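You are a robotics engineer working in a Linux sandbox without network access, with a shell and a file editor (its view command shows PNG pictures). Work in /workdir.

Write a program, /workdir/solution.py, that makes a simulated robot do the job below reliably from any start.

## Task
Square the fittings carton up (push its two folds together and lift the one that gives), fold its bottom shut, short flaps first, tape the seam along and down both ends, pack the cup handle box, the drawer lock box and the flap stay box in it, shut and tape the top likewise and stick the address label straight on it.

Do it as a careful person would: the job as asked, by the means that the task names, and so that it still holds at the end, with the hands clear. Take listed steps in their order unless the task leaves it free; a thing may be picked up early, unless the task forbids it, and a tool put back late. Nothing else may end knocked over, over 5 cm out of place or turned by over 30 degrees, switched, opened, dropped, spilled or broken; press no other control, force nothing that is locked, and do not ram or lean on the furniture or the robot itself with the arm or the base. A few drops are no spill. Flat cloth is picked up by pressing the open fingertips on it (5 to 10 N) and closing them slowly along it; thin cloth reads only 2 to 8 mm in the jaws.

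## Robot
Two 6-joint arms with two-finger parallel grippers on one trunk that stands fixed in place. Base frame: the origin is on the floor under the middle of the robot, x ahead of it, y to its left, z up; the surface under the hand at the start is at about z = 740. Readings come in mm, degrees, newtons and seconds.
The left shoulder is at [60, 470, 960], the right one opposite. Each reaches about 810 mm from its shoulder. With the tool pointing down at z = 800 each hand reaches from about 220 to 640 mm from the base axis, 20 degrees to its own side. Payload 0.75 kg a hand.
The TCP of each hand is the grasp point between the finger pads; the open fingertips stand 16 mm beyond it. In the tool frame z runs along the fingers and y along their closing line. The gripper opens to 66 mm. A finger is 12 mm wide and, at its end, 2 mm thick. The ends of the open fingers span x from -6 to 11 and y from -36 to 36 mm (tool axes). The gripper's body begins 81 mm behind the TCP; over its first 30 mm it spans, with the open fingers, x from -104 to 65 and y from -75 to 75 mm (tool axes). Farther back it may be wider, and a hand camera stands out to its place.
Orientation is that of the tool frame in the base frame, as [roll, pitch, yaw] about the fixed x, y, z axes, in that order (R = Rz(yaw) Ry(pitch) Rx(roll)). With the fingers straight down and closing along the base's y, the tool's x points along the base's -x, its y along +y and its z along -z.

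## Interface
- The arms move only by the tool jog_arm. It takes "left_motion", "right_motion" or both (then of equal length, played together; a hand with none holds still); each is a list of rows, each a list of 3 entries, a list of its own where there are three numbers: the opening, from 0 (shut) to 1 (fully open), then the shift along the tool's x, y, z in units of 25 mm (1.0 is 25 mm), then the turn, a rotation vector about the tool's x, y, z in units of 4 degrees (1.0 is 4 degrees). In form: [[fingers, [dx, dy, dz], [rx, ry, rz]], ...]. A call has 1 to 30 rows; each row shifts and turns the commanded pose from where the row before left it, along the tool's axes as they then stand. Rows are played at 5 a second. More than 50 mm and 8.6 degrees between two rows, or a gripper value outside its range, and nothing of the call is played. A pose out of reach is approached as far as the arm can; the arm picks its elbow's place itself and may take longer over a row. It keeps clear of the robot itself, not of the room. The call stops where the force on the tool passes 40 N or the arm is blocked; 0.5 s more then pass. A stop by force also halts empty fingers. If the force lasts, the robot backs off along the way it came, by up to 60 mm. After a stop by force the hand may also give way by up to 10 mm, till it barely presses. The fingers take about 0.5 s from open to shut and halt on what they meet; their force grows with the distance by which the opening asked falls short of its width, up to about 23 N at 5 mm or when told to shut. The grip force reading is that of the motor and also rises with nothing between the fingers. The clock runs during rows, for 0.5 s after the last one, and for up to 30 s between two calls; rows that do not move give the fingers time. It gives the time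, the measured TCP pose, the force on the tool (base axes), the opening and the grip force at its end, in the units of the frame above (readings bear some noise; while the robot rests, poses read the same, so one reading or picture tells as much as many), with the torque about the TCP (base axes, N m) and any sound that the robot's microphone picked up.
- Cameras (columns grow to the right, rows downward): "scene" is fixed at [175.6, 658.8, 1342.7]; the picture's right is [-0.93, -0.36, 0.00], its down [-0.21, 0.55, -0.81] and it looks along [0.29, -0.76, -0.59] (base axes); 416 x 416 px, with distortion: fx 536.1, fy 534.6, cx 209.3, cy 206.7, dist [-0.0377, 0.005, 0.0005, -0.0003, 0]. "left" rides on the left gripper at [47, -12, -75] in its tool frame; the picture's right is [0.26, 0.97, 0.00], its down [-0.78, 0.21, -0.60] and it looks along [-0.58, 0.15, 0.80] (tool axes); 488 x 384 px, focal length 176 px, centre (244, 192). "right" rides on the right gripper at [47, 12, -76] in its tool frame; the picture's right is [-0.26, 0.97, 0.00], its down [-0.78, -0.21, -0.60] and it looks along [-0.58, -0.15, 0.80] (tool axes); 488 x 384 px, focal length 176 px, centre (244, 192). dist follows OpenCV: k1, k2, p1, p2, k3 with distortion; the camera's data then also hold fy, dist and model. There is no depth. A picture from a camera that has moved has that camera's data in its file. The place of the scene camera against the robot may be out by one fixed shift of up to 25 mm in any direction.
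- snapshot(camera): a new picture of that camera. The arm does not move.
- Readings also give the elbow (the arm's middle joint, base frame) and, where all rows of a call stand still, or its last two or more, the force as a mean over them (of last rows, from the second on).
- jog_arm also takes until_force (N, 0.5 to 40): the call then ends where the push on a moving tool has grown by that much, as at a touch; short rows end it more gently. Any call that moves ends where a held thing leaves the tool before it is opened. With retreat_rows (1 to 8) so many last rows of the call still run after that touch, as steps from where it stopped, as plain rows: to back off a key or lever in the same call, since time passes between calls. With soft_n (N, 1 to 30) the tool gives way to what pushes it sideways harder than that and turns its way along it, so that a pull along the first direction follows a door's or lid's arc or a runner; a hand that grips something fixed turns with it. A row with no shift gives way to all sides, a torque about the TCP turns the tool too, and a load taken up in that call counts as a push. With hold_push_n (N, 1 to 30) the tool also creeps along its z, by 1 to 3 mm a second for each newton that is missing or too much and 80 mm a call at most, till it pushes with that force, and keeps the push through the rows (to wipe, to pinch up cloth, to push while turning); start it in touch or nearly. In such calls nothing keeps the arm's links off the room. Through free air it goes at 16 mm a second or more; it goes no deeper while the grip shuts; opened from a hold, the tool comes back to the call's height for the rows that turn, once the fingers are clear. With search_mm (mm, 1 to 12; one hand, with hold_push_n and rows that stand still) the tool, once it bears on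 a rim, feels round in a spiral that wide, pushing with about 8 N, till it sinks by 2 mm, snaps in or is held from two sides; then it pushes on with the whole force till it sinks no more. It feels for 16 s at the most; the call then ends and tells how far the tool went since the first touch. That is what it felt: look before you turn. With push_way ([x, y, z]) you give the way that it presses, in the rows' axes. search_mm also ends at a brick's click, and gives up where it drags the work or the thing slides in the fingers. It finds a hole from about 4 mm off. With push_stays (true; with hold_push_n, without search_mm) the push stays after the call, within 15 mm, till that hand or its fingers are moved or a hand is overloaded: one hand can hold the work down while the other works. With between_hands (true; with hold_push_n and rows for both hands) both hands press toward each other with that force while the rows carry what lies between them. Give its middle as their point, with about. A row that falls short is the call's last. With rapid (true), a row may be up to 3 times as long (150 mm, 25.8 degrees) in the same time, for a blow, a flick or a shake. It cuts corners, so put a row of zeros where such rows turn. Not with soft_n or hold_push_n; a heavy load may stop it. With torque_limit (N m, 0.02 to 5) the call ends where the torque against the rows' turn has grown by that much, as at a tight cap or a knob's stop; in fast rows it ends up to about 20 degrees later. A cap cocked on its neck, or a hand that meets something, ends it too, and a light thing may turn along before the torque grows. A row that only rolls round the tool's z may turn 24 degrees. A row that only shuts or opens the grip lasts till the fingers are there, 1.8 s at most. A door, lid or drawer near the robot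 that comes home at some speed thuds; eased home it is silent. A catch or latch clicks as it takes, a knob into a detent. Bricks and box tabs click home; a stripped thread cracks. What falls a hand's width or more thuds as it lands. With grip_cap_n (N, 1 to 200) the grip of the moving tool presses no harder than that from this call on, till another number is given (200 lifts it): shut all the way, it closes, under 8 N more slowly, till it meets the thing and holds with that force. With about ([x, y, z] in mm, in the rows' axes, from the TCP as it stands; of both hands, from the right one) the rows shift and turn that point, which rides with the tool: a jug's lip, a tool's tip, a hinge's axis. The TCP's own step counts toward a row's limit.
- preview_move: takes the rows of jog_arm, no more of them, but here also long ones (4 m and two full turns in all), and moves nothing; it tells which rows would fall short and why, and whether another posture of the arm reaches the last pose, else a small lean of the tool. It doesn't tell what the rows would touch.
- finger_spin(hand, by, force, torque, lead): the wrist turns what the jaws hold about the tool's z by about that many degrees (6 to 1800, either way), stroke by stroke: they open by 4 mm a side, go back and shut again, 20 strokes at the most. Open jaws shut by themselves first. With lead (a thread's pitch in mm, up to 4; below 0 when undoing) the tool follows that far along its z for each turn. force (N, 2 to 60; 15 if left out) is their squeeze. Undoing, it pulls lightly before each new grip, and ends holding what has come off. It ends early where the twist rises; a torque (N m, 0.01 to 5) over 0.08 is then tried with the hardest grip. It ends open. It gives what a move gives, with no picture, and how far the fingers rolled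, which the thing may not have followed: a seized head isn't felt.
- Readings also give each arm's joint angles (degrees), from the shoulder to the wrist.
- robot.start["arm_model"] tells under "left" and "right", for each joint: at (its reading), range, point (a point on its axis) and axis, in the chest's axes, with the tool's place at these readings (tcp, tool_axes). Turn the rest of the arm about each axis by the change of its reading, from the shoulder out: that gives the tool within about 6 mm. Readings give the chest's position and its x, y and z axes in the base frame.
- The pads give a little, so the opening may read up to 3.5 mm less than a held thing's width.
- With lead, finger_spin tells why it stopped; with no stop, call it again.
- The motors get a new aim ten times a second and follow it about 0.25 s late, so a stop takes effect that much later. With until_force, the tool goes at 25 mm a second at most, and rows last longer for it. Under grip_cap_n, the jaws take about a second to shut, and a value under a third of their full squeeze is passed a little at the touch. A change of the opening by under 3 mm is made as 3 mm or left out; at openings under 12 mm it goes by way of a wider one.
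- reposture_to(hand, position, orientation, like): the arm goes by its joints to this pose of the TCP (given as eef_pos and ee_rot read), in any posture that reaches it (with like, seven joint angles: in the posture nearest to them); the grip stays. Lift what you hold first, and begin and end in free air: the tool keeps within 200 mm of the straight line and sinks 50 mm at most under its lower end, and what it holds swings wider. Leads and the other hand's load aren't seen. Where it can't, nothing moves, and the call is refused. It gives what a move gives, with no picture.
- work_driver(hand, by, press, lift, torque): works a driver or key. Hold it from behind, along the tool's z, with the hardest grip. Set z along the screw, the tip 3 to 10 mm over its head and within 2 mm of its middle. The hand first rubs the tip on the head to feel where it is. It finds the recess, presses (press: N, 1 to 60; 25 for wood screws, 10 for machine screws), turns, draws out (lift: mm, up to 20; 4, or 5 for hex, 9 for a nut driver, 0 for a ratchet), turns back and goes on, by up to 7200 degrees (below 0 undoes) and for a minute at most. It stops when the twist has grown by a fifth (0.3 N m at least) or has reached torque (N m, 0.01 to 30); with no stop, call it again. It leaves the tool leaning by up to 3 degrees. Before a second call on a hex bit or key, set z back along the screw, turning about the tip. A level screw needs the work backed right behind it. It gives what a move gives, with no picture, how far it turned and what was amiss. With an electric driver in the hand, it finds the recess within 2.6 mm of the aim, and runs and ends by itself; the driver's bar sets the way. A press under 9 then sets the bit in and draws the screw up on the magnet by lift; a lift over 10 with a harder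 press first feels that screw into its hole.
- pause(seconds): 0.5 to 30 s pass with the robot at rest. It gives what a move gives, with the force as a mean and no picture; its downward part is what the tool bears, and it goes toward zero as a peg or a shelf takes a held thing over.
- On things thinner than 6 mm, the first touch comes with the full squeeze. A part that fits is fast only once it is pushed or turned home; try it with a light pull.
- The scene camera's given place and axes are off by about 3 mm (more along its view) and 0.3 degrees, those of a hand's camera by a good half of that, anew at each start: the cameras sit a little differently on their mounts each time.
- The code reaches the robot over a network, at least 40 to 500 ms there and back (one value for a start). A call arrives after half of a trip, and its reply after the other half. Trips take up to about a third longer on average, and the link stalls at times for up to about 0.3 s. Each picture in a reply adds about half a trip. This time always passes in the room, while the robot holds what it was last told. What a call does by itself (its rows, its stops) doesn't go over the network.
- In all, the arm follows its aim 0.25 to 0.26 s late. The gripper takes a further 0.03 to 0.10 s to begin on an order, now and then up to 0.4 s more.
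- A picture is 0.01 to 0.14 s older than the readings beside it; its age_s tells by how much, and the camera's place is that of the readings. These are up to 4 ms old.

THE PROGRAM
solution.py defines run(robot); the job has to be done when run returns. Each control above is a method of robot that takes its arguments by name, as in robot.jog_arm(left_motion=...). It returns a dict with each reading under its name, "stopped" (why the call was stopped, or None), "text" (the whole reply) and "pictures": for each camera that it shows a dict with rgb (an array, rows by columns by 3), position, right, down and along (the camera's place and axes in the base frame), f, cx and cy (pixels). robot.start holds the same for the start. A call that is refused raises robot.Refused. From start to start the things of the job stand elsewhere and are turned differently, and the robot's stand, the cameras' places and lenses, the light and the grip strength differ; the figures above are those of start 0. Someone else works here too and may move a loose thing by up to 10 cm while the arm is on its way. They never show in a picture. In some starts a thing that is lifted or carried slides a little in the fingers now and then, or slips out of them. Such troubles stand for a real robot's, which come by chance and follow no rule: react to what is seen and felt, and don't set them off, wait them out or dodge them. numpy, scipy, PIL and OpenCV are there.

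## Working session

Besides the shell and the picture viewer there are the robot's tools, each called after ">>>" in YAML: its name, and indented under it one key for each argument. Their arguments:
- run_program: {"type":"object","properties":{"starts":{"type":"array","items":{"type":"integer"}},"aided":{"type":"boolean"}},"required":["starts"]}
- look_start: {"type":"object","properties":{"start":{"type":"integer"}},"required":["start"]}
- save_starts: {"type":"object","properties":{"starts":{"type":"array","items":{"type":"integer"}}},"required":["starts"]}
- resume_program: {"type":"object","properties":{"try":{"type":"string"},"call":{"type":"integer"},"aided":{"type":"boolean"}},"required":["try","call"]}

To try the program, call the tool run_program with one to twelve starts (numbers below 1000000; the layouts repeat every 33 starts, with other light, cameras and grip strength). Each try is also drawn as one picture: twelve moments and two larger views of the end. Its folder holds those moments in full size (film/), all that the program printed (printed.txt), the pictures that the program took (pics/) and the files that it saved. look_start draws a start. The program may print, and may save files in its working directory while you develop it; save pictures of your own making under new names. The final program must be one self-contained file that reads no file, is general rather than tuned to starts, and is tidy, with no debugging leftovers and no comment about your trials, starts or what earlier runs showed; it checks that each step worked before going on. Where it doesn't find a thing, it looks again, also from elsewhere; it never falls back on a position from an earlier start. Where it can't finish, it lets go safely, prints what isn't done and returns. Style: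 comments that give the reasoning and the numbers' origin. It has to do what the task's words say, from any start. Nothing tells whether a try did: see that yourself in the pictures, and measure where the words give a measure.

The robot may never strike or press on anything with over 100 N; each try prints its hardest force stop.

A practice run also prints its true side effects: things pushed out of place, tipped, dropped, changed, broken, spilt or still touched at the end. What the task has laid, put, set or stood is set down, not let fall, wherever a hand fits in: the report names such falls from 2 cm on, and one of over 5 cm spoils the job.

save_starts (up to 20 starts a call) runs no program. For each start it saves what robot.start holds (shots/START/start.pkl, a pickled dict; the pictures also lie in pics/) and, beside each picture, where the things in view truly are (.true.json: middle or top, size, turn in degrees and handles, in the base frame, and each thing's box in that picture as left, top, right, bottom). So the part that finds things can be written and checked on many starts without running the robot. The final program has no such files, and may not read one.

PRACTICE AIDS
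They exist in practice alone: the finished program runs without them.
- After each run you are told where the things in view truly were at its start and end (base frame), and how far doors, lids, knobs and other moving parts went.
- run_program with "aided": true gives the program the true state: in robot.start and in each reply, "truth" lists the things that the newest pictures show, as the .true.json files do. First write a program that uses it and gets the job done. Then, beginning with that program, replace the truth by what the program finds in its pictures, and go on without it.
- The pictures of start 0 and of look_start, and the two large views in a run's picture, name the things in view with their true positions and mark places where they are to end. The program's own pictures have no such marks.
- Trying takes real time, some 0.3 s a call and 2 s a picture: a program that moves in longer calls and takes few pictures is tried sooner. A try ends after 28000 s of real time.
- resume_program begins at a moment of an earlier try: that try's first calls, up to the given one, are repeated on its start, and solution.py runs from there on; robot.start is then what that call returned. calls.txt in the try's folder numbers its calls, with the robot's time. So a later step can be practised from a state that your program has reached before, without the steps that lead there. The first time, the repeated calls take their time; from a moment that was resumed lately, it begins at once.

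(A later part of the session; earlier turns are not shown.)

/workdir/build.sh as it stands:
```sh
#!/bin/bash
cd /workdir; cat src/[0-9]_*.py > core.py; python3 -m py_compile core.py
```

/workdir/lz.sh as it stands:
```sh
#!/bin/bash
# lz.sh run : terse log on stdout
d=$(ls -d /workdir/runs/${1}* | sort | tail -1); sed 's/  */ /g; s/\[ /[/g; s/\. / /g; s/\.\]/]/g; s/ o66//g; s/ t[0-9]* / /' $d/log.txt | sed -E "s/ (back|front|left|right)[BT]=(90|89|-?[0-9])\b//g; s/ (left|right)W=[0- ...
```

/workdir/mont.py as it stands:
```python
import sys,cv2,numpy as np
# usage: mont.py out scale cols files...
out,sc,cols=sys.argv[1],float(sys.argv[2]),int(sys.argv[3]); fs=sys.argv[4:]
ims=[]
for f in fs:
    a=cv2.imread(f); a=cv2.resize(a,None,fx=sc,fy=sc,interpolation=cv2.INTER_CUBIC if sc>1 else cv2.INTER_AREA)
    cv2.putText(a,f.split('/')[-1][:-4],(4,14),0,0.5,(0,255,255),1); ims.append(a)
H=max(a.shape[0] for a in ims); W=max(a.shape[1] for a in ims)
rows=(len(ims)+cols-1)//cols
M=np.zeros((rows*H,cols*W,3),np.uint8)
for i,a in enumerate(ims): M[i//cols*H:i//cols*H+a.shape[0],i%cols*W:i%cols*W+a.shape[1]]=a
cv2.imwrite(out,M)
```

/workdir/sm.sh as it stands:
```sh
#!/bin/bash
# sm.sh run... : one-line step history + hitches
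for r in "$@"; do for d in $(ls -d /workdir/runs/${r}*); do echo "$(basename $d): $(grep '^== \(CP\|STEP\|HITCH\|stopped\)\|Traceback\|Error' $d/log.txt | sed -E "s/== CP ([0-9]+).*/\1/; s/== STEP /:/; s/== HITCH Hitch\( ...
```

>>> run_program:
  starts: [163,164,165,166,167,168,169,170]
  aided: true

```text
start 163: the program ran to its end; ended at 1248 s after 590 calls; force stops 1, the hardest at 42 N; side effects: none; picture: runs/099_start163/film.png
truly, at the start (base frame, mm): fittings carton middle [400.0, -307.0, 742.0], turned -113.0 degrees; cup handle box middle [276.0, 46.0, 761.0], turned -3.0 degrees; fittings carton inside top [359.0, -289.0, 818.0], turned -113.0 degrees; drawer lock box middle [336.0, 155.0, 760.0], turned 129.0 degrees; flap stay box middle [472.0, -101.0, 757.0], turned -30.0 degrees; address label middle [488.0, 48.0, 815.0], turned -64.0 degrees; fittings carton back wall middle [342.0, -445.0, 751.0], turned to 178.0 degrees (shut 90.0, open 0.0); fittings carton back top flap middle [423.0, -479.0, 751.0], turned to 0.0 degrees (shut 90.0, open 0.0); fittings carton right wall middle [328.0, -477.0, 744.0], turned to 2.0 degrees (shut 90.0, open 0.0); label feeder middle [511.0, 59.0, 777.0], turned -64.0 degrees; fittings carton back bottom flap middle [260.0, -410.0, 751.0], turned to 0.0 degrees (shut 90.0, open 0.0); fittings carton right top flap middle [406.0, -510.0, 744.0], turned to -0.0 degrees (shut 90.0, open 0.0); fittings carton front top flap middle [482.0, -341.0, 742.0], turned to 0.0 degrees (shut 90.0, open 0.0); fittings carton left wall middle [414.0, -274.0, 748.0], turned to 2.0 degrees (shut 90.0, open 0.0); fittings carton left top flap middle [492.0, -307.0, 748.0], turned to 0.0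 degrees (shut 90.0, open 0.0); fittings carton right bottom flap middle [250.0, -444.0, 744.0], turned to -0.0 degrees (shut 90.0, open 0.0)
truly, at the end (base frame, mm): fittings carton middle [383.0, -22.0, 792.0], turned -91.0 degrees; cup handle box middle [311.0, -26.0, 805.0], turned 179.0 degrees; address label middle [488.0, 48.0, 815.0], turned -64.0 degrees; fittings carton right top flap middle [305.0, -134.0, 877.0], turned to -0.1 degrees (shut 90.0, open 0.0); fittings carton left top flap middle [307.0, 84.0, 877.0], turned to 7.8 degrees (shut 90.0, open 0.0); fittings carton back top flap middle [229.0, -23.0, 881.0], turned to -0.5 degrees (shut 90.0, open 0.0); fittings carton front top flap middle [382.0, -22.0, 881.0], turned to 0.4 degrees (shut 90.0, open 0.0); fittings carton right wall middle [305.0, -134.0, 792.0], turned to 88.9 degrees (shut 90.0, open 0.0); fittings carton left wall middle [307.0, 90.0, 792.0], turned to 88.9 degrees (shut 90.0, open 0.0); fittings carton back wall middle [229.0, -23.0, 792.0], turned to 91.1 degrees (shut 90.0, open 0.0); fittings carton right bottom flap middle [304.0, -96.0, 745.0], turned to 89.7 degrees (shut 90.0, open 0.0); fittings carton left bottom flap middle [307.0, 51.0, 745.0], turned to 89.7 degrees (shut 90.0, open 0.0); fittings carton back bottom flap middle [267.0, -23.0, 742.0], turned to 90.0 degrees (shut 90.0, open 0.0); label feeder middle [511.0, 59.0, 777.0], turned -64.0 degrees
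truly, parts that move: fittings carton back wall turns from 90 (shut) to 0 (open) degrees: 178 at the start, 45 to 178 on the way, 91.1 at the end; fittings carton back top flap turns from 90 (shut) to 0 (open) degrees: 0 at the start, -0.9 to 1.3 on the way, -0.5 at the end; fittings carton right wall turns from 90 (shut) to 0 (open) degrees: 2 at the start, 2 to 135 on the way, 88.9 at the end; fittings carton back bottom flap turns from 90 (shut) to 0 (open) degrees: 0 at the start, 0 to 90.3 on the way, 90 at the end; fittings carton right top flap turns from 90 (shut) to 0 (open) degrees: -0 at the start, -0.1 to -0 on the way, -0.1 at the end; fittings carton front top flap turns from 90 (shut) to 0 (open) degrees: 0 at the start, 0 to 3.1 on the way, 0.4 at the end; fittings carton left wall turns from 90 (shut) to 0 (open) degrees: 2 at the start, 2 to 135 on the way, 88.9 at the end; fittings carton left top flap turns from 90 (shut) to 0 (open) degrees: 0 at the start, 0 to 21.1 on the way, 7.8 at the end
pack: the drawer lock box isn't in the jaws
pack: stopped in row 3 (left hand): the force on the tool passed its limit at 42 N (the readings are from after the stop); the commanded pose is now the measured one
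pack: the carton has been moved
pack: the carton has been moved

start 164: the program ran to its end; ended at 1220 s after 575 calls; force stops 0; side effects: none; picture: runs/099_start164/film.png
truly, at the start (base frame, mm): fittings carton middle [408.0, -115.0, 742.0], turned -73.0 degrees; cup handle box middle [443.0, 323.0, 761.0], turned 175.0 degrees; fittings carton inside top [366.0, -129.0, 818.0], turned -73.0 degrees; drawer lock box middle [297.0, 88.0, 760.0], turned -71.0 degrees; flap stay box middle [397.0, 94.0, 757.0], turned -91.0 degrees; address label middle [512.0, 178.0, 815.0], turned -61.0 degrees; fittings carton left bottom flap middle [317.0, -107.0, 748.0], turned to 0.0 degrees (shut 90.0, open 0.0); fittings carton front bottom flap middle [323.0, -142.0, 742.0], turned to 0.0 degrees (shut 90.0, open 0.0); fittings carton left wall middle [398.0, -82.0, 748.0], turned to 2.0 degrees (shut 90.0, open 0.0); label feeder middle [534.0, 190.0, 777.0], turned -61.0 degrees; fittings carton left top flap middle [479.0, -56.0, 748.0], turned to 0.0 degrees (shut 90.0, open 0.0); fittings carton back bottom flap middle [368.0, -285.0, 751.0], turned to 0.0 degrees (shut 90.0, open 0.0); fittings carton front top flap middle [493.0, -89.0, 742.0], turned to 0.0 degrees (shut 90.0, open 0.0); fittings carton back wall middle [453.0, -258.0, 751.0], turned to 178.0 degrees (shut 90.0, open 0.0); fittings carton back top flap middle [538.0, -232.0, 751.0], turned to 0.0 degrees (shut 90.0, open 0.0)
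truly, at the end (base frame, mm): fittings carton middle [406.0, -71.0, 792.0], turned -39.0 degrees; address label middle [377.0, -98.0, 845.0], turned -129.0 degrees; fittings carton back top flap middle [336.0, -163.0, 843.0], turned to 89.9 degrees (shut 90.0, open 0.0); fittings carton back wall middle [312.0, -193.0, 792.0], turned to 91.7 degrees (shut 90.0, open 0.0); fittings carton right wall middle [446.0, -203.0, 792.0], turned to 88.3 degrees (shut 90.0, open 0.0); label feeder middle [535.0, 190.0, 777.0], turned -61.0 degrees; red tape gun middle [548.0, -545.0, 769.0], turned 4.0 degrees; fittings carton front top flap middle [382.0, -101.0, 843.0], turned to 90.2 degrees (shut 90.0, open 0.0); fittings carton left top flap middle [303.0, -85.0, 839.0], turned to 90.2 degrees (shut 90.0, open 0.0); fittings carton left wall middle [272.0, -62.0, 792.0], turned to 88.3 degrees (shut 90.0, open 0.0)
truly, parts that move: fittings carton left bottom flap turns from 90 (shut) to 0 (open) degrees: 0 at the start, 0 to 164.1 on the way, 89.7 at the end; fittings carton front bottom flap turns from 90 (shut) to 0 (open) degrees: 0 at the start, -1.5 to 90.5 on the way, 90 at the end; fittings carton left wall turns from 90 (shut) to 0 (open) degrees: 2 at the start, 2 to 135 on the way, 88.3 at the end; fittings carton left top flap turns from 90 (shut) to 0 (open) degrees: 0 at the start, 0 to 165 on the way, 90.2 at the end; fittings carton back bottom flap turns from 90 (shut) to 0 (open) degrees: 0 at the start, -1.5 to 90.4 on the way, 90 at the end; fittings carton front top flap turns from 90 (shut) to 0 (open) degrees: 0 at the start, -0.1 to 90.3 on the way, 90.2 at the end; fittings carton back wall turns from 90 (shut) to 0 (open) degrees: 178 at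 the start, 45 to 178 on the way, 91.7 at the end; fittings carton back top flap turns from 90 (shut) to 0 (open) degrees: 0 at the start, -0.9 to 90.3 on the way, 89.9 at the end
pack: the thing has left the fingers

start 165: the program ran to its end; ended at 1292 s after 635 calls; force stops 0; side effects: none; picture: runs/099_start165/film.png
truly, at the start (base frame, mm): fittings carton middle [453.0, -187.0, 742.0], turned -86.0 degrees; cup handle box middle [332.0, 166.0, 761.0], turned -127.0 degrees; fittings carton inside top [409.0, -190.0, 818.0], turned -86.0 degrees; drawer lock box middle [278.0, 15.0, 760.0], turned 169.0 degrees; flap stay box middle [446.0, 18.0, 757.0], turned -38.0 degrees; address label middle [555.0, 90.0, 815.0], turned -90.0 degrees; fittings carton left bottom flap middle [366.0, -157.0, 748.0], turned to 0.0 degrees (shut 90.0, open 0.0); fittings carton front bottom flap middle [365.0, -193.0, 742.0], turned to 0.0 degrees (shut 90.0, open 0.0); label feeder middle [581.0, 90.0, 777.0], turned -90.0 degrees; fittings carton left wall middle [451.0, -152.0, 748.0], turned to 2.0 degrees (shut 90.0, open 0.0); fittings carton back bottom flap middle [374.0, -342.0, 751.0], turned to 0.0 degrees (shut 90.0, open 0.0); fittings carton back wall middle [463.0, -336.0, 751.0], turned to 178.0 degrees (shut 90.0, open 0.0); fittings carton left top flap middle [536.0, -146.0, 748.0], turned to 0.0 degrees (shut 90.0, open 0.0); fittings carton front top flap middle [542.0, -181.0, 742.0], turned to 0.0 degrees (shut 90.0, open 0.0); fittings carton back top flap middle [552.0, -331.0, 751.0], turned to 0.0 degrees (shut 90.0, open 0.0)
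truly, at the end (base frame, mm): fittings carton middle [407.0, -71.0, 792.0], turned -40.0 degrees; address label middle [374.0, -99.0, 845.0], turned -129.0 degrees; red tape gun middle [451.0, -614.0, 769.0], turned 11.0 degrees; fittings carton back top flap middle [336.0, -161.0, 843.0], turned to 89.9 degrees (shut 90.0, open 0.0); fittings carton right top flap middle [416.0, -178.0, 839.0], turned to 90.0 degrees (shut 90.0, open 0.0); fittings carton back wall middle [311.0, -190.0, 792.0], turned to 91.0 degrees (shut 90.0, open 0.0); fittings carton right wall middle [446.0, -202.0, 792.0], turned to 89.0 degrees (shut 90.0, open 0.0); fittings carton front top flap middle [383.0, -100.0, 843.0], turned to 90.3 degrees (shut 90.0, open 0.0); fittings carton left top flap middle [303.0, -83.0, 839.0], turned to 90.0 degrees (shut 90.0, open 0.0); label feeder middle [581.0, 90.0, 777.0], turned -90.0 degrees; fittings carton left wall middle [273.0, -59.0, 792.0], turned to 89.0 degrees (shut 90.0, open 0.0)
truly, parts that move: fittings carton left bottom flap turns from 90 (shut) to 0 (open) degrees: 0 at the start, 0 to 160.4 on the way, 89.7 at the end; fittings carton front bottom flap turns from 90 (shut) to 0 (open) degrees: 0 at the start, -1.6 to 90.3 on the way, 90 at the end; fittings carton left wall turns from 90 (shut) to 0 (open) degrees: 2 at the start, 2 to 135 on the way, 89 at the end; fittings carton back bottom flap turns from 90 (shut) to 0 (open) degrees: 0 at the start, -1.5 to 90.3 on the way, 90 at the end; fittings carton back wall turns from 90 (shut) to 0 (open) degrees: 178 at the start, 45 to 178 on the way, 91 at the end; fittings carton left top flap turns from 90 (shut) to 0 (open) degrees: 0 at the start, 0 to 159.6 on the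 way, 90 at the end; fittings carton front top flap turns from 90 (shut) to 0 (open) degrees: 0 at the start, 0 to 90.3 on the way, 90.3 at the end; fittings carton back top flap turns from 90 (shut) to 0 (open) degrees: 0 at the start, -1.5 to 90.3 on the way, 89.9 at the end
pack: the thing has left the fingers
pack: the drawer lock box isn't in the jaws

start 166: the program ran to its end; ended at 130 s after 61 calls; force stops 0; side effects: none; picture: runs/099_start166/film.png
truly, at the start (base frame, mm): fittings carton middle [460.0, -133.0, 742.0], turned -98.0 degrees; cup handle box middle [330.0, 188.0, 761.0], turned -53.0 degrees; fittings carton inside top [415.0, -127.0, 818.0], turned -98.0 degrees; drawer lock box middle [445.0, 65.0, 760.0], turned 69.0 degrees; flap stay box middle [261.0, 13.0, 757.0], turned 85.0 degrees; address label middle [531.0, 227.0, 815.0], turned -99.0 degrees; fittings carton back bottom flap middle [352.0, -269.0, 751.0], turned to 0.0 degrees (shut 90.0, open 0.0); fittings carton back wall middle [440.0, -281.0, 751.0], turned to 178.0 degrees (shut 90.0, open 0.0); fittings carton front bottom flap middle [372.0, -121.0, 742.0], turned to 0.0 degrees (shut 90.0, open 0.0); fittings carton left bottom flap middle [380.0, -87.0, 748.0], turned to 0.0 degrees (shut 90.0, open 0.0); fittings carton left wall middle [464.0, -98.0, 748.0], turned to 2.0 degrees (shut 90.0, open 0.0); label feeder middle [556.0, 223.0, 777.0], turned -99.0 degrees; fittings carton back top flap middle [528.0, -293.0, 751.0], turned to 0.0 degrees (shut 90.0, open 0.0); fittings carton front top flap middle [548.0, -144.0, 742.0], turned to 0.0 degrees (shut 90.0, open 0.0); fittings carton left top flap middle [548.0, -109.0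, 748.0], turned to 0.0 degrees (shut 90.0, open 0.0); leaflet middle [726.0, -93.0, 873.0], turned -89.0 degrees
truly, at the end (base frame, mm): cup handle box middle [263.0, 229.0, 761.0], turned -90.0 degrees; fittings carton inside top [415.0, -127.0, 818.0], turned -98.0 degrees; drawer lock box middle [445.0, 65.0, 760.0], turned 69.0 degrees; flap stay box middle [261.0, 13.0, 757.0], turned 85.0 degrees; address label middle [531.0, 227.0, 815.0], turned -99.0 degrees; fittings carton back bottom flap middle [352.0, -269.0, 751.0], turned to 0.0 degrees (shut 90.0, open 0.0); fittings carton back wall middle [440.0, -281.0, 751.0], turned to 178.0 degrees (shut 90.0, open 0.0); red tape gun middle [514.0, -549.0, 769.0], turned 17.0 degrees; label feeder middle [556.0, 223.0, 777.0], turned -99.0 degrees; fittings carton back top flap middle [528.0, -293.0, 751.0], turned to 0.0 degrees (shut 90.0, open 0.0); fittings carton front bottom flap middle [372.0, -121.0, 742.0], turned to 0.0 degrees (shut 90.0, open 0.0)
truly, parts that move: fittings carton back bottom flap turns from 90 (shut) to 0 (open) degrees: 0 at the start, 0 to 0 on the way, 0 at the end; fittings carton back wall turns from 90 (shut) to 0 (open) degrees: 178 at the start, 178 to 178 on the way, 178 at the end; fittings carton front bottom flap turns from 90 (shut) to 0 (open) degrees: 0 at the start, 0 to 0 on the way, 0 at the end; fittings carton left bottom flap turns from 90 (shut) to 0 (open) degrees: 0 at the start, 0 to 0 on the way, 0 at the end; fittings carton left wall turns from 90 (shut) to 0 (open) degrees: 2 at the start, 2 to 2 on the way, 2 at the end; fittings carton back top flap turns from 90 (shut) to 0 (open) degrees: 0 at the start, 0 to 0 on the way, 0 at the end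; fittings carton front top flap turns from 90 (shut) to 0 (open) degrees: 0 at the start, 0 to 0 on the way, 0 at the end; fittings carton left top flap turns from 90 (shut) to 0 (open) degrees: 0 at the start, 0 to 0 on the way, 0 at the end
park: the flap stay box can't be got at
park: the left hand can't get a look at [ 455. -626.  740.]
park: the left hand can't get a look at [ 455. -626.  740.]
park: the left hand can't get a look at [ 455. -626.  740.]

start 167: the program ran to its end; ended at 1126 s after 539 calls; force stops 0; side effects: carton label is still touched; picture: runs/099_start167/film.png
truly, at the start (base frame, mm): fittings carton middle [302.0, -195.0, 742.0], turned -97.0 degrees; cup handle box middle [366.0, 113.0, 761.0], turned 74.0 degrees; fittings carton inside top [258.0, -189.0, 818.0], turned -97.0 degrees; drawer lock box middle [261.0, 54.0, 760.0], turned -120.0 degrees; flap stay box middle [244.0, 221.0, 757.0], turned -93.0 degrees; address label middle [506.0, 119.0, 815.0], turned -126.0 degrees; fittings carton back top flap middle [372.0, -354.0, 751.0], turned to 0.0 degrees (shut 90.0, open 0.0); fittings carton front top flap middle [390.0, -206.0, 742.0], turned to 0.0 degrees (shut 90.0, open 0.0); fittings carton left top flap middle [391.0, -170.0, 748.0], turned to 0.0 degrees (shut 90.0, open 0.0); leaflet middle [621.0, -274.0, 873.0], turned -93.0 degrees; fittings carton back wall middle [284.0, -344.0, 751.0], turned to 178.0 degrees (shut 90.0, open 0.0); fittings carton left wall middle [306.0, -160.0, 748.0], turned to 2.0 degrees (shut 90.0, open 0.0); label feeder middle [527.0, 104.0, 777.0], turned -126.0 degrees; fittings carton back bottom flap middle [196.0, -333.0, 751.0], turned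 to 0.0 degrees (shut 90.0, open 0.0); fittings carton front bottom flap middle [214.0, -184.0, 742.0], turned to 0.0 degrees (shut 90.0, open 0.0); fittings carton left bottom flap middle [222.0, -150.0, 748.0], turned to 0.0 degrees (shut 90.0, open 0.0)
truly, at the end (base frame, mm): fittings carton middle [416.0, -75.0, 792.0], turned -40.0 degrees; address label middle [316.0, 295.0, 956.0], turned -14.0 degrees; fittings carton back top flap middle [344.0, -165.0, 843.0], turned to 90.2 degrees (shut 90.0, open 0.0); fittings carton back wall middle [320.0, -195.0, 792.0], turned to 91.1 degrees (shut 90.0, open 0.0); fittings carton right top flap middle [424.0, -182.0, 838.0], turned to 91.3 degrees (shut 90.0, open 0.0); red tape gun middle [497.0, -601.0, 769.0], turned 16.0 degrees; fittings carton right wall middle [454.0, -206.0, 792.0], turned to 88.9 degrees (shut 90.0, open 0.0); label feeder middle [527.0, 104.0, 777.0], turned -126.0 degrees; fittings carton front top flap middle [392.0, -104.0, 843.0], turned to 90.2 degrees (shut 90.0, open 0.0); leaflet middle [621.0, -274.0, 873.0], turned -93.0 degrees; fittings carton left top flap middle [312.0, -87.0, 839.0], turned to 90.8 degrees (shut 90.0, open 0.0); fittings carton left wall middle [282.0, -63.0, 792.0], turned to 88.9 degrees (shut 90.0, open 0.0)
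truly, parts that move: fittings carton back top flap turns from 90 (shut) to 0 (open) degrees: 0 at the start, -0.7 to 90.4 on the way, 90.2 at the end; fittings carton front top flap turns from 90 (shut) to 0 (open) degrees: 0 at the start, -0.1 to 90.4 on the way, 90.2 at the end; fittings carton left top flap turns from 90 (shut) to 0 (open) degrees: 0 at the start, 0 to 159.3 on the way, 90.8 at the end; fittings carton back wall turns from 90 (shut) to 0 (open) degrees: 178 at the start, 45 to 178 on the way, 91.1 at the end; fittings carton left wall turns from 90 (shut) to 0 (open) degrees: 2 at the start, 2 to 135 on the way, 88.9 at the end; fittings carton back bottom flap turns from 90 (shut) to 0 (open) degrees: 0 at the start, 0 to 90.4 on the way, 90 at the end; fittings carton front bottom flap turns from 90 (shut) to 0 (open) degrees: 0 at the start, -0.5 to 90.4 on the way, 90 at the end; fittings carton left bottom flap turns from 90 (shut) to 0 (open) degrees: 0 at the start, 0 to 159.3 on the way, 89.7 at the end
label: reposture_to was refused: it found no way there; nothing moved
Stopped, for the address label is lost. Not done: the label.

start 168: the program ran to its end; ended at 1128 s after 643 calls; force stops 0; side effects: none; picture: runs/099_start168/film.png
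truly, at the start (base frame, mm): cup handle box middle [366.0, 132.0, 761.0], turned -150.0 degrees; fittings carton inside top [372.0, -277.0, 818.0], turned 8.0 degrees; drawer lock box middle [298.0, 8.0, 760.0], turned -26.0 degrees; flap stay box middle [419.0, -15.0, 757.0], turned 17.0 degrees; address label middle [500.0, 106.0, 815.0], turned -82.0 degrees; fittings carton left bottom flap middle [343.0, -322.0, 748.0], turned to 0.0 degrees (shut 90.0, open 0.0); fittings carton left wall middle [332.0, -237.0, 748.0], turned to 2.0 degrees (shut 90.0, open 0.0); fittings carton front bottom flap middle [378.0, -321.0, 742.0], turned to 0.0 degrees (shut 90.0, open 0.0); label feeder middle [526.0, 109.0, 777.0], turned -82.0 degrees; fittings carton left top flap middle [320.0, -153.0, 748.0], turned to 0.0 degrees (shut 90.0, open 0.0); fittings carton front top flap middle [354.0, -145.0, 742.0], turned to 0.0 degrees (shut 90.0, open 0.0); fittings carton back bottom flap middle [527.0, -300.0, 751.0], turned to 0.0 degrees (shut 90.0, open 0.0); fittings carton back wall middle [515.0, -212.0, 751.0], turned to 178.0 degrees (shut 90.0, open 0.0); fittings carton back top flap middle [503.0, -124.0, 751.0], turned to 0.0 degrees (shut 90.0, open 0.0); red tape gun middle [429.0, -599.0, 769.0], turned -7.0 degrees
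truly, at the end (base frame, mm): fittings carton middle [404.0, -72.0, 792.0], turned -39.0 degrees; address label middle [371.0, -104.0, 845.0], turned -129.0 degrees; red tape gun middle [432.0, -597.0, 769.0], turned -6.0 degrees; fittings carton back top flap middle [333.0, -164.0, 843.0], turned to 90.0 degrees (shut 90.0, open 0.0); fittings carton right top flap middle [413.0, -180.0, 839.0], turned to 90.5 degrees (shut 90.0, open 0.0); fittings carton back wall middle [309.0, -193.0, 792.0], turned to 91.2 degrees (shut 90.0, open 0.0); fittings carton right wall middle [443.0, -204.0, 792.0], turned to 88.8 degrees (shut 90.0, open 0.0); label feeder middle [526.0, 109.0, 777.0], turned -82.0 degrees; fittings carton front top flap middle [380.0, -102.0, 843.0], turned to 90.2 degrees (shut 90.0, open 0.0); fittings carton left top flap middle [300.0, -86.0, 837.0], turned to 93.0 degrees (shut 90.0, open 0.0); fittings carton left wall middle [270.0, -62.0, 792.0], turned to 88.8 degrees (shut 90.0, open 0.0)
truly, parts that move: fittings carton left bottom flap turns from 90 (shut) to 0 (open) degrees: 0 at the start, 0 to 164.1 on the way, 89.7 at the end; fittings carton left wall turns from 90 (shut) to 0 (open) degrees: 2 at the start, 2 to 135 on the way, 88.8 at the end; fittings carton front bottom flap turns from 90 (shut) to 0 (open) degrees: 0 at the start, -1.5 to 90.5 on the way, 90 at the end; fittings carton left top flap turns from 90 (shut) to 0 (open) degrees: 0 at the start, 0 to 164.6 on the way, 93 at the end; fittings carton front top flap turns from 90 (shut) to 0 (open) degrees: 0 at the start, 0 to 90.5 on the way, 90.2 at the end; fittings carton back bottom flap turns from 90 (shut) to 0 (open) degrees: 0 at the start, -1.5 to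 90.5 on the way, 90 at the end; fittings carton back wall turns from 90 (shut) to 0 (open) degrees: 178 at the start, 45 to 178 on the way, 91.2 at the end; fittings carton back top flap turns from 90 (shut) to 0 (open) degrees: 0 at the start, -3.1 to 90.4 on the way, 90 at the end
pack: the thing has left the fingers

start 169: the program ran to its end; ended at 1023 s after 569 calls; force stops 0; side effects: none; picture: runs/099_start169/film.png
truly, at the start (base frame, mm): fittings carton middle [434.0, -210.0, 742.0], turned -94.0 degrees; cup handle box middle [322.0, 28.0, 761.0], turned -75.0 degrees; fittings carton inside top [389.0, -207.0, 818.0], turned -94.0 degrees; drawer lock box middle [415.0, 233.0, 760.0], turned 179.0 degrees; flap stay box middle [530.0, 33.0, 757.0], turned -15.0 degrees; address label middle [555.0, 140.0, 815.0], turned -90.0 degrees; fittings carton left bottom flap middle [351.0, -169.0, 748.0], turned to 0.0 degrees (shut 90.0, open 0.0); fittings carton front bottom flap middle [345.0, -204.0, 742.0], turned to 0.0 degrees (shut 90.0, open 0.0); fittings carton left wall middle [436.0, -175.0, 748.0], turned to 2.0 degrees (shut 90.0, open 0.0); fittings carton back bottom flap middle [335.0, -353.0, 751.0], turned to 0.0 degrees (shut 90.0, open 0.0); fittings carton back wall middle [424.0, -359.0, 751.0], turned to 178.0 degrees (shut 90.0, open 0.0); fittings carton left top flap middle [521.0, -180.0, 748.0], turned to 0.0 degrees (shut 90.0, open 0.0); fittings carton front top flap middle [522.0, -216.0, 742.0], turned to 0.0 degrees (shut 90.0, open 0.0); fittings carton right bottom flap middle [337.0, -389.0, 744.0], turned to -0.0 degrees (shut 90.0, open 0.0); label feeder middle [581.0, 140.0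, 777.0], turned -90.0 degrees; fittings carton right wall middle [421.0, -395.0, 744.0], turned to 2.0 degrees (shut 90.0, open 0.0)
truly, at the end (base frame, mm): fittings carton middle [400.0, -73.0, 792.0], turned -40.0 degrees; address label middle [369.0, -99.0, 845.0], turned -129.0 degrees; red tape gun middle [454.0, -568.0, 769.0], turned 10.0 degrees; fittings carton back top flap middle [327.0, -162.0, 843.0], turned to 90.0 degrees (shut 90.0, open 0.0); fittings carton right top flap middle [408.0, -180.0, 839.0], turned to 89.9 degrees (shut 90.0, open 0.0); fittings carton back wall middle [302.0, -192.0, 792.0], turned to 90.4 degrees (shut 90.0, open 0.0); fittings carton right wall middle [437.0, -204.0, 792.0], turned to 89.6 degrees (shut 90.0, open 0.0); fittings carton front top flap middle [376.0, -102.0, 843.0], turned to 90.2 degrees (shut 90.0, open 0.0); fittings carton left top flap middle [295.0, -85.0, 839.0], turned to 89.9 degrees (shut 90.0, open 0.0); label feeder middle [581.0, 140.0, 777.0], turned -90.0 degrees
truly, parts that move: fittings carton left bottom flap turns from 90 (shut) to 0 (open) degrees: 0 at the start, 0 to 160.8 on the way, 89.7 at the end; fittings carton front bottom flap turns from 90 (shut) to 0 (open) degrees: 0 at the start, -0.9 to 90.3 on the way, 90 at the end; fittings carton left wall turns from 90 (shut) to 0 (open) degrees: 2 at the start, 2 to 135 on the way, 89.6 at the end; fittings carton back bottom flap turns from 90 (shut) to 0 (open) degrees: 0 at the start, 0 to 90.3 on the way, 90 at the end; fittings carton back wall turns from 90 (shut) to 0 (open) degrees: 178 at the start, 45 to 178 on the way, 90.4 at the end; fittings carton left top flap turns from 90 (shut) to 0 (open) degrees: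 0 at the start, 0 to 160.4 on the way, 89.9 at the end; fittings carton front top flap turns from 90 (shut) to 0 (open) degrees: 0 at the start, -1.4 to 90.3 on the way, 90.2 at the end; fittings carton right bottom flap turns from 90 (shut) to 0 (open) degrees: -0 at the start, -0 to 160.4 on the way, 89.7 at the end

start 170: the program ran to its end; ended at 279 s after 140 calls; force stops 0; side effects: none; picture: runs/099_start170/film.png
truly, at the start (base frame, mm): fittings carton middle [405.0, -193.0, 742.0], turned -90.0 degrees; cup handle box middle [394.0, 197.0, 761.0], turned 21.0 degrees; fittings carton inside top [360.0, -193.0, 818.0], turned -90.0 degrees; drawer lock box middle [341.0, -8.0, 760.0], turned 105.0 degrees; flap stay box middle [228.0, 40.0, 757.0], turned -82.0 degrees; address label middle [450.0, 22.0, 815.0], turned -95.0 degrees; label feeder middle [476.0, 20.0, 777.0], turned -95.0 degrees; fittings carton left bottom flap middle [320.0, -157.0, 748.0], turned to 0.0 degrees (shut 90.0, open 0.0); fittings carton left wall middle [405.0, -158.0, 748.0], turned to 2.0 degrees (shut 90.0, open 0.0); fittings carton front bottom flap middle [316.0, -192.0, 742.0], turned to 0.0 degrees (shut 90.0, open 0.0); fittings carton back bottom flap middle [315.0, -342.0, 751.0], turned to 0.0 degrees (shut 90.0, open 0.0); fittings carton back wall middle [404.0, -343.0, 751.0], turned to 178.0 degrees (shut 90.0, open 0.0); fittings carton left top flap middle [490.0, -158.0, 748.0], turned to 0.0 degrees (shut 90.0, open 0.0); fittings carton front top flap middle [494.0, -193.0, 742.0], turned to 0.0 degrees (shut 90.0, open 0.0); fittings carton back top flap middle [493.0, -343.0, 751.0], turned to 0.0 degrees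 (shut 90.0, open 0.0); leaflet middle [689.0, -205.0, 873.0], turned -91.0 degrees
truly, at the end (base frame, mm): cup handle box middle [262.0, 235.0, 761.0], turned 91.0 degrees; fittings carton inside top [360.0, -193.0, 818.0], turned -90.0 degrees; drawer lock box middle [441.0, 222.0, 760.0], turned 90.0 degrees; flap stay box middle [348.0, 231.0, 757.0], turned -90.0 degrees; address label middle [450.0, 22.0, 815.0], turned -95.0 degrees; fittings carton back bottom flap middle [315.0, -342.0, 751.0], turned to 0.0 degrees (shut 90.0, open 0.0); fittings carton back wall middle [404.0, -343.0, 751.0], turned to 178.0 degrees (shut 90.0, open 0.0); fittings carton back top flap middle [493.0, -343.0, 751.0], turned to 0.0 degrees (shut 90.0, open 0.0); red tape gun middle [508.0, -597.0, 769.0], turned 16.0 degrees; fittings carton front bottom flap middle [316.0, -192.0, 742.0], turned to 0.0 degrees (shut 90.0, open 0.0); fittings carton left bottom flap middle [320.0, -157.0, 748.0], turned to 0.0 degrees (shut 90.0, open 0.0); fittings carton left wall middle [405.0, -158.0, 748.0], turned to 2.0 degrees (shut 90.0, open 0.0); fittings carton front top flap middle [494.0, -193.0, 742.0], turned to 0.0 degrees (shut 90.0, open 0.0); fittings carton left top flap middle [490.0, -158.0, 748.0], turned to 0.0 degrees (shut 90.0, open 0.0); label feeder middle [476.0, 20.0, 777.0], turned -95.0 degrees
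truly, parts that move: fittings carton left bottom flap turns from 90 (shut) to 0 (open) degrees: 0 at the start, 0 to 0 on the way, 0 at the end; fittings carton left wall turns from 90 (shut) to 0 (open) degrees: 2 at the start, 2 to 2 on the way, 2 at the end; fittings carton front bottom flap turns from 90 (shut) to 0 (open) degrees: 0 at the start, 0 to 0 on the way, 0 at the end; fittings carton back bottom flap turns from 90 (shut) to 0 (open) degrees: 0 at the start, 0 to 0 on the way, 0 at the end; fittings carton back wall turns from 90 (shut) to 0 (open) degrees: 178 at the start, 178 to 178 on the way, 178 at the end; fittings carton left top flap turns from 90 (shut) to 0 (open) degrees: 0 at the start, 0 to 0 on the way, 0 at the end; fittings carton front top flap turns from 90 (shut) to 0 (open) degrees: 0 at the start, 0 to 0 on the way, 0 at the end; fittings carton back top flap turns from 90 (shut) to 0 (open) degrees: 0 at the start, 0 to 0 on the way, 0 at the end
square: there is no room to work on the carton
square: there is no room to work on the carton
square: there is no room to work on the carton
square: there is no room to work on the carton
square: there is no room to work on the carton
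```

```bash
cd /workdir
./sm.sh 099_start163 099_start166 099_start167 099_start170 | cut -c1-900; ./lz.sh 099_start166 | grep "find_\|HITCH" | cut -c1-140 | head -24; ./lz.sh 099_start170 | grep "find_table\|find_feeder\|find_carton" | cut -c1-120 | head -4
```

```text
099_start163: 65:square 87:square 102:square 128:roll 146:short 163:long 175:long 192:tape 254:roll 267:roll 278:roll 293:roll 305:pack 320:pack 352:pack 358:pack  !!"the drawer lock box isn't in the jaws"  382:pack  !!'stopped in row 3 (left hand): the force on the tool passed its limit at 42 N (the readings are from after the stop); 405:pack  !!'the carton has been moved'  481:pack 493:pack 521:pack 527:pack  !!'the carton has been moved'  556:pack 587:pack == stopped 
099_start166:  !!"the flap stay box can't be got at"   !!"the left hand can't get a look at [ 455. -626.  740.]"   !!"the left hand can't get a look at [ 455. -626.  740.]"   !!"the left hand can't get a look at [ 455. -626.  740.]"   !!"the left hand can't get a look at [ 455. -626.  740.]"  == stopped 
099_start167: 87:square 100:square 127:roll 144:short 162:long 174:long 191:tape 240:roll 253:roll 264:roll 279:roll 291:pack 306:pack 334:pack 340:pack 371:pack 377:pack 402:pack 408:short 418:long 430:long 447:tape 501:label  !!'reposture_to was refused: it found no way there; nothing moved'  527:label == HITCH Failure('the address label is lost') 
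099_start170: 111:square  !!'there is no room to work on the carton'  122:square  !!'there is no room to work on the carton'  128:square  !!'there is no room to work on the carton'  134:square  !!'there is no room to work on the carton'  140:square  !!'there is no room to work on the carton'  == stopped 
 find_table [215 470] 
 find_feeder [555.4 222.3 -9.3 118 120 75 ] agree 0.82 true [556.0, 223.0, 777.0] -99.0 0
 find_box [254.7 12.2 82.8 90 45 35 ] agree 0.91 red true [261.0, 13.0, 757.0] 85.0 0
 find_box [443.1 64.6 68.1 85 52 40 ] agree 0.94 blue true [445.0, 65.0, 760.0] 69.0 0
 find_box [327.9 188.1 127.1 100 55 42 ] agree 0.94 green true [330.0, 188.0, 761.0] -53.0 0
 find_carton [446.3 -207.5 82.2 2.3 0 0 0 1 0 ] agree 1.00 in[415 -127 818] -98 backW=178
 find_gun [425.5 -595 16.8 0 ] agree 0.95 true [429.0, -593.0, 769.0] 17.0 0
 find_box [328.1 188 126.7 100 55 42 ] agree 0.96 green true [330.0, 188.0, 761.0] -53.0 0
 find_box [327.3 188.7 127.1 100 55 42 ] agree 0.98 green true [330.0, 188.0, 761.0] -53.0 0
 find_box [261.6 230.3 90.1 100 55 42 ] agree 0.98 green true [263.0, 229.0, 761.0] -90.0 0
 find_box [455.4 -625.7 46.1 90 45 35 ] agree 0.54 red true [261.0, 13.0, 757.0] 85.0 0
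== HITCH Hitch("the flap stay box can't be got at")
== HITCH Hitch("the left hand can't get a look at [455 -626 740]")
== HITCH Hitch("the left hand can't get a look at [455 -626 740]")
== HITCH Hitch("the left hand can't get a look at [455 -626 740]")
== HITCH Hitch("the left hand can't get a look at [455 -626 740]")
 find_table [200 360] 
 find_feeder [471.4 13.3 -5.5 118 120 75 ] agree 0.84 true [476.0, 20.0, 777.0] -95.0 0
 find_carton [394.9 -272.7 88.6 1.4 0 0 0 1 0 ] agree 0.99 in[360 -193 818] -90 backW=178
 find_carton [394.7 -275.6 88.8 1.7 0 0 0 1 0 ] agree 1.00 in[360 -193 818] -90 backW=178
```

```bash
cd /workdir && cat dry2.py dryall.sh | cut -c1-260
```

```text
"""kinematic dry run of core.py on the true layouts: python3 dry2.py [-v] layouts..."""
import sys,pickle,time,traceback
sys.path.insert(0,'/workdir')
import numpy as np, core
from core import *
np.set_printoptions(precision=0,suppress=True,linewidth=200)
LAY=pickle.load(open('/workdir/tmp/lay2.pkl','rb'))
EDGE={15:228,29:240,13:268,20:268,25:268,10:315}
V='-v' in sys.argv
class W: pass
def world(k):
    e,T=LAY[k]; w=W(); w.edge=(EDGE.get(k,215),max(e[1],276))
    f=T.get('label feeder') or dict(centre=np.add(T['address label']['centre'],[26,0,0]),yaw=-90); w.feeder=Block(*f['centre'][:2],wrap(f['yaw']+90,180),118,120,75)
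    w.boxes={c:Block(*T[n]['centre'][:2],T[n]['yaw'],*BOXES[c]) for c,n in BOX_NAMES.items()}
    g=T.get('red tape gun'); w.gun=Gun(*g['handles'][0][:2],g['yaw']) if g else Gun(*({31:(345,-770,30),5:(330,-590,0),11:(370,-600,28),28:(360,-630,-15),8:(490,-600,-15)}.get(k) or [(340,-580,-7),(426,-561,0),(330,-682,15),(380,-620,5),(420,-680,-7)][k%5]))
    c=T['fittings carton']; u=heading(c['yaw']+180); w.carton=Carton(*(np.array(c['centre'])-75*u)[:2],(c['yaw']+180)%360,shear=3,lying=1)
    w.leaf=None
    for n,t in T.items():
        if 'leaflet' in n: w.leaf=t
    return w
class Fake:
    class Refused(Exception): pass
    start=pickle.load(open('/workdir/shots/0/start.pkl','rb'))
J=None; NOTES=[]; STEP=['']; FREE=[False]; STAT=dict(t=0,calls=0,pics=0)
def note(s):
    key=(STEP[0],s.split('@')[0])
    if key not in [n[0] for n in NOTES]: NOTES.append((key,f'   !! {STEP[0]}: {s}'))
def dense(aim):
    return hand([aim])
def check(free):
    if not hasattr(J,'feeder'): return
    P={a:dense(a.aim) for a in J.arms}
    for a in J.arms:
        if not a.moving: continue
        p=P[a]; body=p[-len(HAND):]; at=f'@{a.aim.p}'
        if body[:,2].min()<TABLE+3: note(f'{a.name} body table {at}')
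        for name,b in [('plate',PLATE),('feeder',J.feeder),('label',J.obstacles()[1])]+[('gun',g) for g in J.gun.blocks() if not(a is J.right and STEP[0] in('tape','put_gun_back'))]+[(c,b) for c,b in J.boxes.items() if c!=getattr(J,'busy',None)]:
            if b.distance(p)<1 and not(name in('label','feeder') and STEP[0]=='label' and not free): note(f'{a.name} hits {name} {"free" if free else ""} {at}')
        if free:
            c=J.guesses[0] if J.guesses else J.carton
            if c.block().distance(p)<2: note(f'{a.name} hits carton free {at}')
        room=a.room(a.q)
        if room<1: note(f'{a.name} room @{room:.0f} q{a.q} {a.aim.p}')
    d=np.linalg.norm(P[J.left][:,None]-P[J.right][None],axis=2).min()
    if d<22: note(f'hands close @{d:.0f} {J.left.aim.p} {J.right.aim.p}')
def play(s,rows,options):
    for a in s.arms: a.moving=a in rows[0][1]
    for leg,row in rows:
        for a,(aim,q) in row.items():
            if np.abs(q-a.q).max()>40: note(f'{a.name} joint jump @{a.q} {q}')
            a.aim,a.q=aim,q
        check(FREE[0])
    s.heard+='rip'; STAT['t']+=len(rows)*0.2+0.9; STAT['calls']+=1
def call(s,name,**k):
    a=s.left if k['hand']=='left' else s.right; q1=np.delete(k['like'],2); q0=a.q.copy(); aim=a.aim
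    for b in s.arms: b.moving=b is a
    if V: print('      repost',a.name,q0,'->',q1)
    for t in np.linspace(0,1,15):
        q=q0+(q1-q0)*t; a.aim=Aim(*a.chain(q)[:2],aim.gap); a.q=q
        r=a.room; a.room=lambda q:99; check(True); del a.room
    a.aim,a.q=aim,q0; s.reply=dict(s.reply,stopped=None); STAT['t']+=3; STAT['calls']+=1; STAT['rep']=STAT.get('rep',0)+1
_enter=Body.enter
def enter(s,*a,**k):
    FREE[0]=True
    try: return _enter(s,*a,**k)
    finally: FREE[0]=False
def picture(s,arm): STAT['pics']+=1; STAT['t']+=0.4
Body.play=play; Body.call=call; Body.enter=enter; Body.picture=picture; Body.trim=lambda s,*a:None
_pose=Body.pose
Body.gap=lambda s,a:a.aim.gap+(10 if HIGH==a.name and J.carton.lower_shut else 0) if STEP[0]=='fold_short_flaps' else a.aim.gap
import os; HIGH=os.environ.get('HIGH')
def bear(s,plan,force):
    if plan: s.move(plan)
    return dict.fromkeys(plan,0.)
Hands.bear=bear
Body.pose=lambda s,a:(a.aim.p,a.aim.R) if a.aim else _pose(s,a)
_stock=Body.take_stock
Body.take_stock=lambda s,*a:None if s.left.aim else _stock(s)
_reck=Body.reckon
Body.reckon=lambda s,a:None if a.aim else _reck(s,a)
_demand=demand
def dem(c,t):
    if not any(x in t for x in('jaws','left the fingers')): _demand(c,t)
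core.demand=dem
core.calibrate=lambda *a:300
core.find_table=lambda v:WORLD.edge
core.find_feeder=lambda *a,**k:WORLD.feeder
core.find_box=lambda v,c,f,near=None,**k:near or J.boxes.get(c) or WORLD.boxes[c]
core.find_gun=lambda v,near=None:near or WORLD.gun
core.find_flat_carton=lambda v:WORLD.carton
core.find_carton=lambda v,*e,**k:e[0]
core.still_there=lambda *a:True
for extra in getattr(sys.modules.get('dryx') or __import__('dryx'),'PATCH'): extra(core,lambda:J)
def wrapstep(name):
    f=getattr(Job,name)
    def g(s,*a,**k):
        old=STEP[0]; STEP[0]=name
        if name in('park','take'): s.busy=a[0]
        if V: print('  ',name,*a,np.array(getattr(s,'carton',())),f"t{STAT['t']:.0f}")
        try: return f(s,*a,**k)
        finally: STEP[0]=old if name in('park','take','see') else name
    g.__name__=name; setattr(Job,name,g)
for n in 'prepare park take square roll true_up fold_short_flaps fold_long_flaps tape pack label put_gun_back'.split(): wrapstep(n)
_wd=Job.withdraw
def wd(s): raise SystemExit
Job.withdraw=wd
if __name__=='__main__':
  for k in [int(a) for a in sys.argv[1:] if a!='-v'] or range(33):
    WORLD=world(k); NOTES.clear(); STEP[0]=''; STAT.update(t=0,calls=0,pics=0,rep=0); t0=time.time(); J=Job(Fake()); ok='ok'
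    try: J.prepare(); J.finish()
    except SystemExit: ok='FAILED'
    except Exception: ok='CRASH'; traceback.print_exc()
    print(k,ok,{a:round(b) for a,b in STAT.items()},f'cpu {time.time()-t0:.0f}')
    for n in NOTES: print(n[1])
#!/bin/bash
cd /workdir; ./build.sh; python3 dry2.py $(seq 0 2 32) > tmp/a.txt 2>&1 & python3 dry2.py $(seq 1 2 32) > tmp/b.txt 2>&1; wait
cat tmp/a.txt tmp/b.txt | grep -v "roll: left hits plate  @\[2[56]" | sed "s/{'t': \([0-9]*\).*'rep': \([0-9]*\)}/t\1/; s/  */ /g; s/ cpu.*//" | cut -c1-130 | awk '/ ok /{ok=ok" "$1; last=$1; next} /^ !!/{print "  ["last"]"$0; next} /FAILED|CRASH/{last=$1} {pr
```

```bash
cd /workdir && ls runs/099_start166/my | tail -8; python3 mont.py tmp/a.png 0.8 2 $(ls runs/099_start166/my/ov_*find_box* | tail -1) ; ./lz.sh 099_start166 | grep -B4 "455.4" | cut -c1-100
```

```text
ov_020_find_box.jpg
ov_020_find_carton.jpg
ov_020_find_feeder.jpg
ov_020_find_gun.jpg
ov_022_find_box.jpg
ov_025_find_box.jpg
ov_034_find_box.jpg
ov_036_find_box.jpg
#32 l [260 230 757] e[1 0 0] F[0 0 1]
#33 l [260 230 847] e[2 1 1] F[0 0 -2]
 find_box [261.6 230.3 90.1 100 55 42 ] agree 0.98 green true [263.0, 229.0, 761.0] -90.0 0
#35 l [249 24 931] e[3 1 0] F[-2 4 0]
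 find_box [455.4 -625.7 46.1 90 45 35 ] agree 0.54 red true [261.0, 13.0, 757.0] 85.0 0
```

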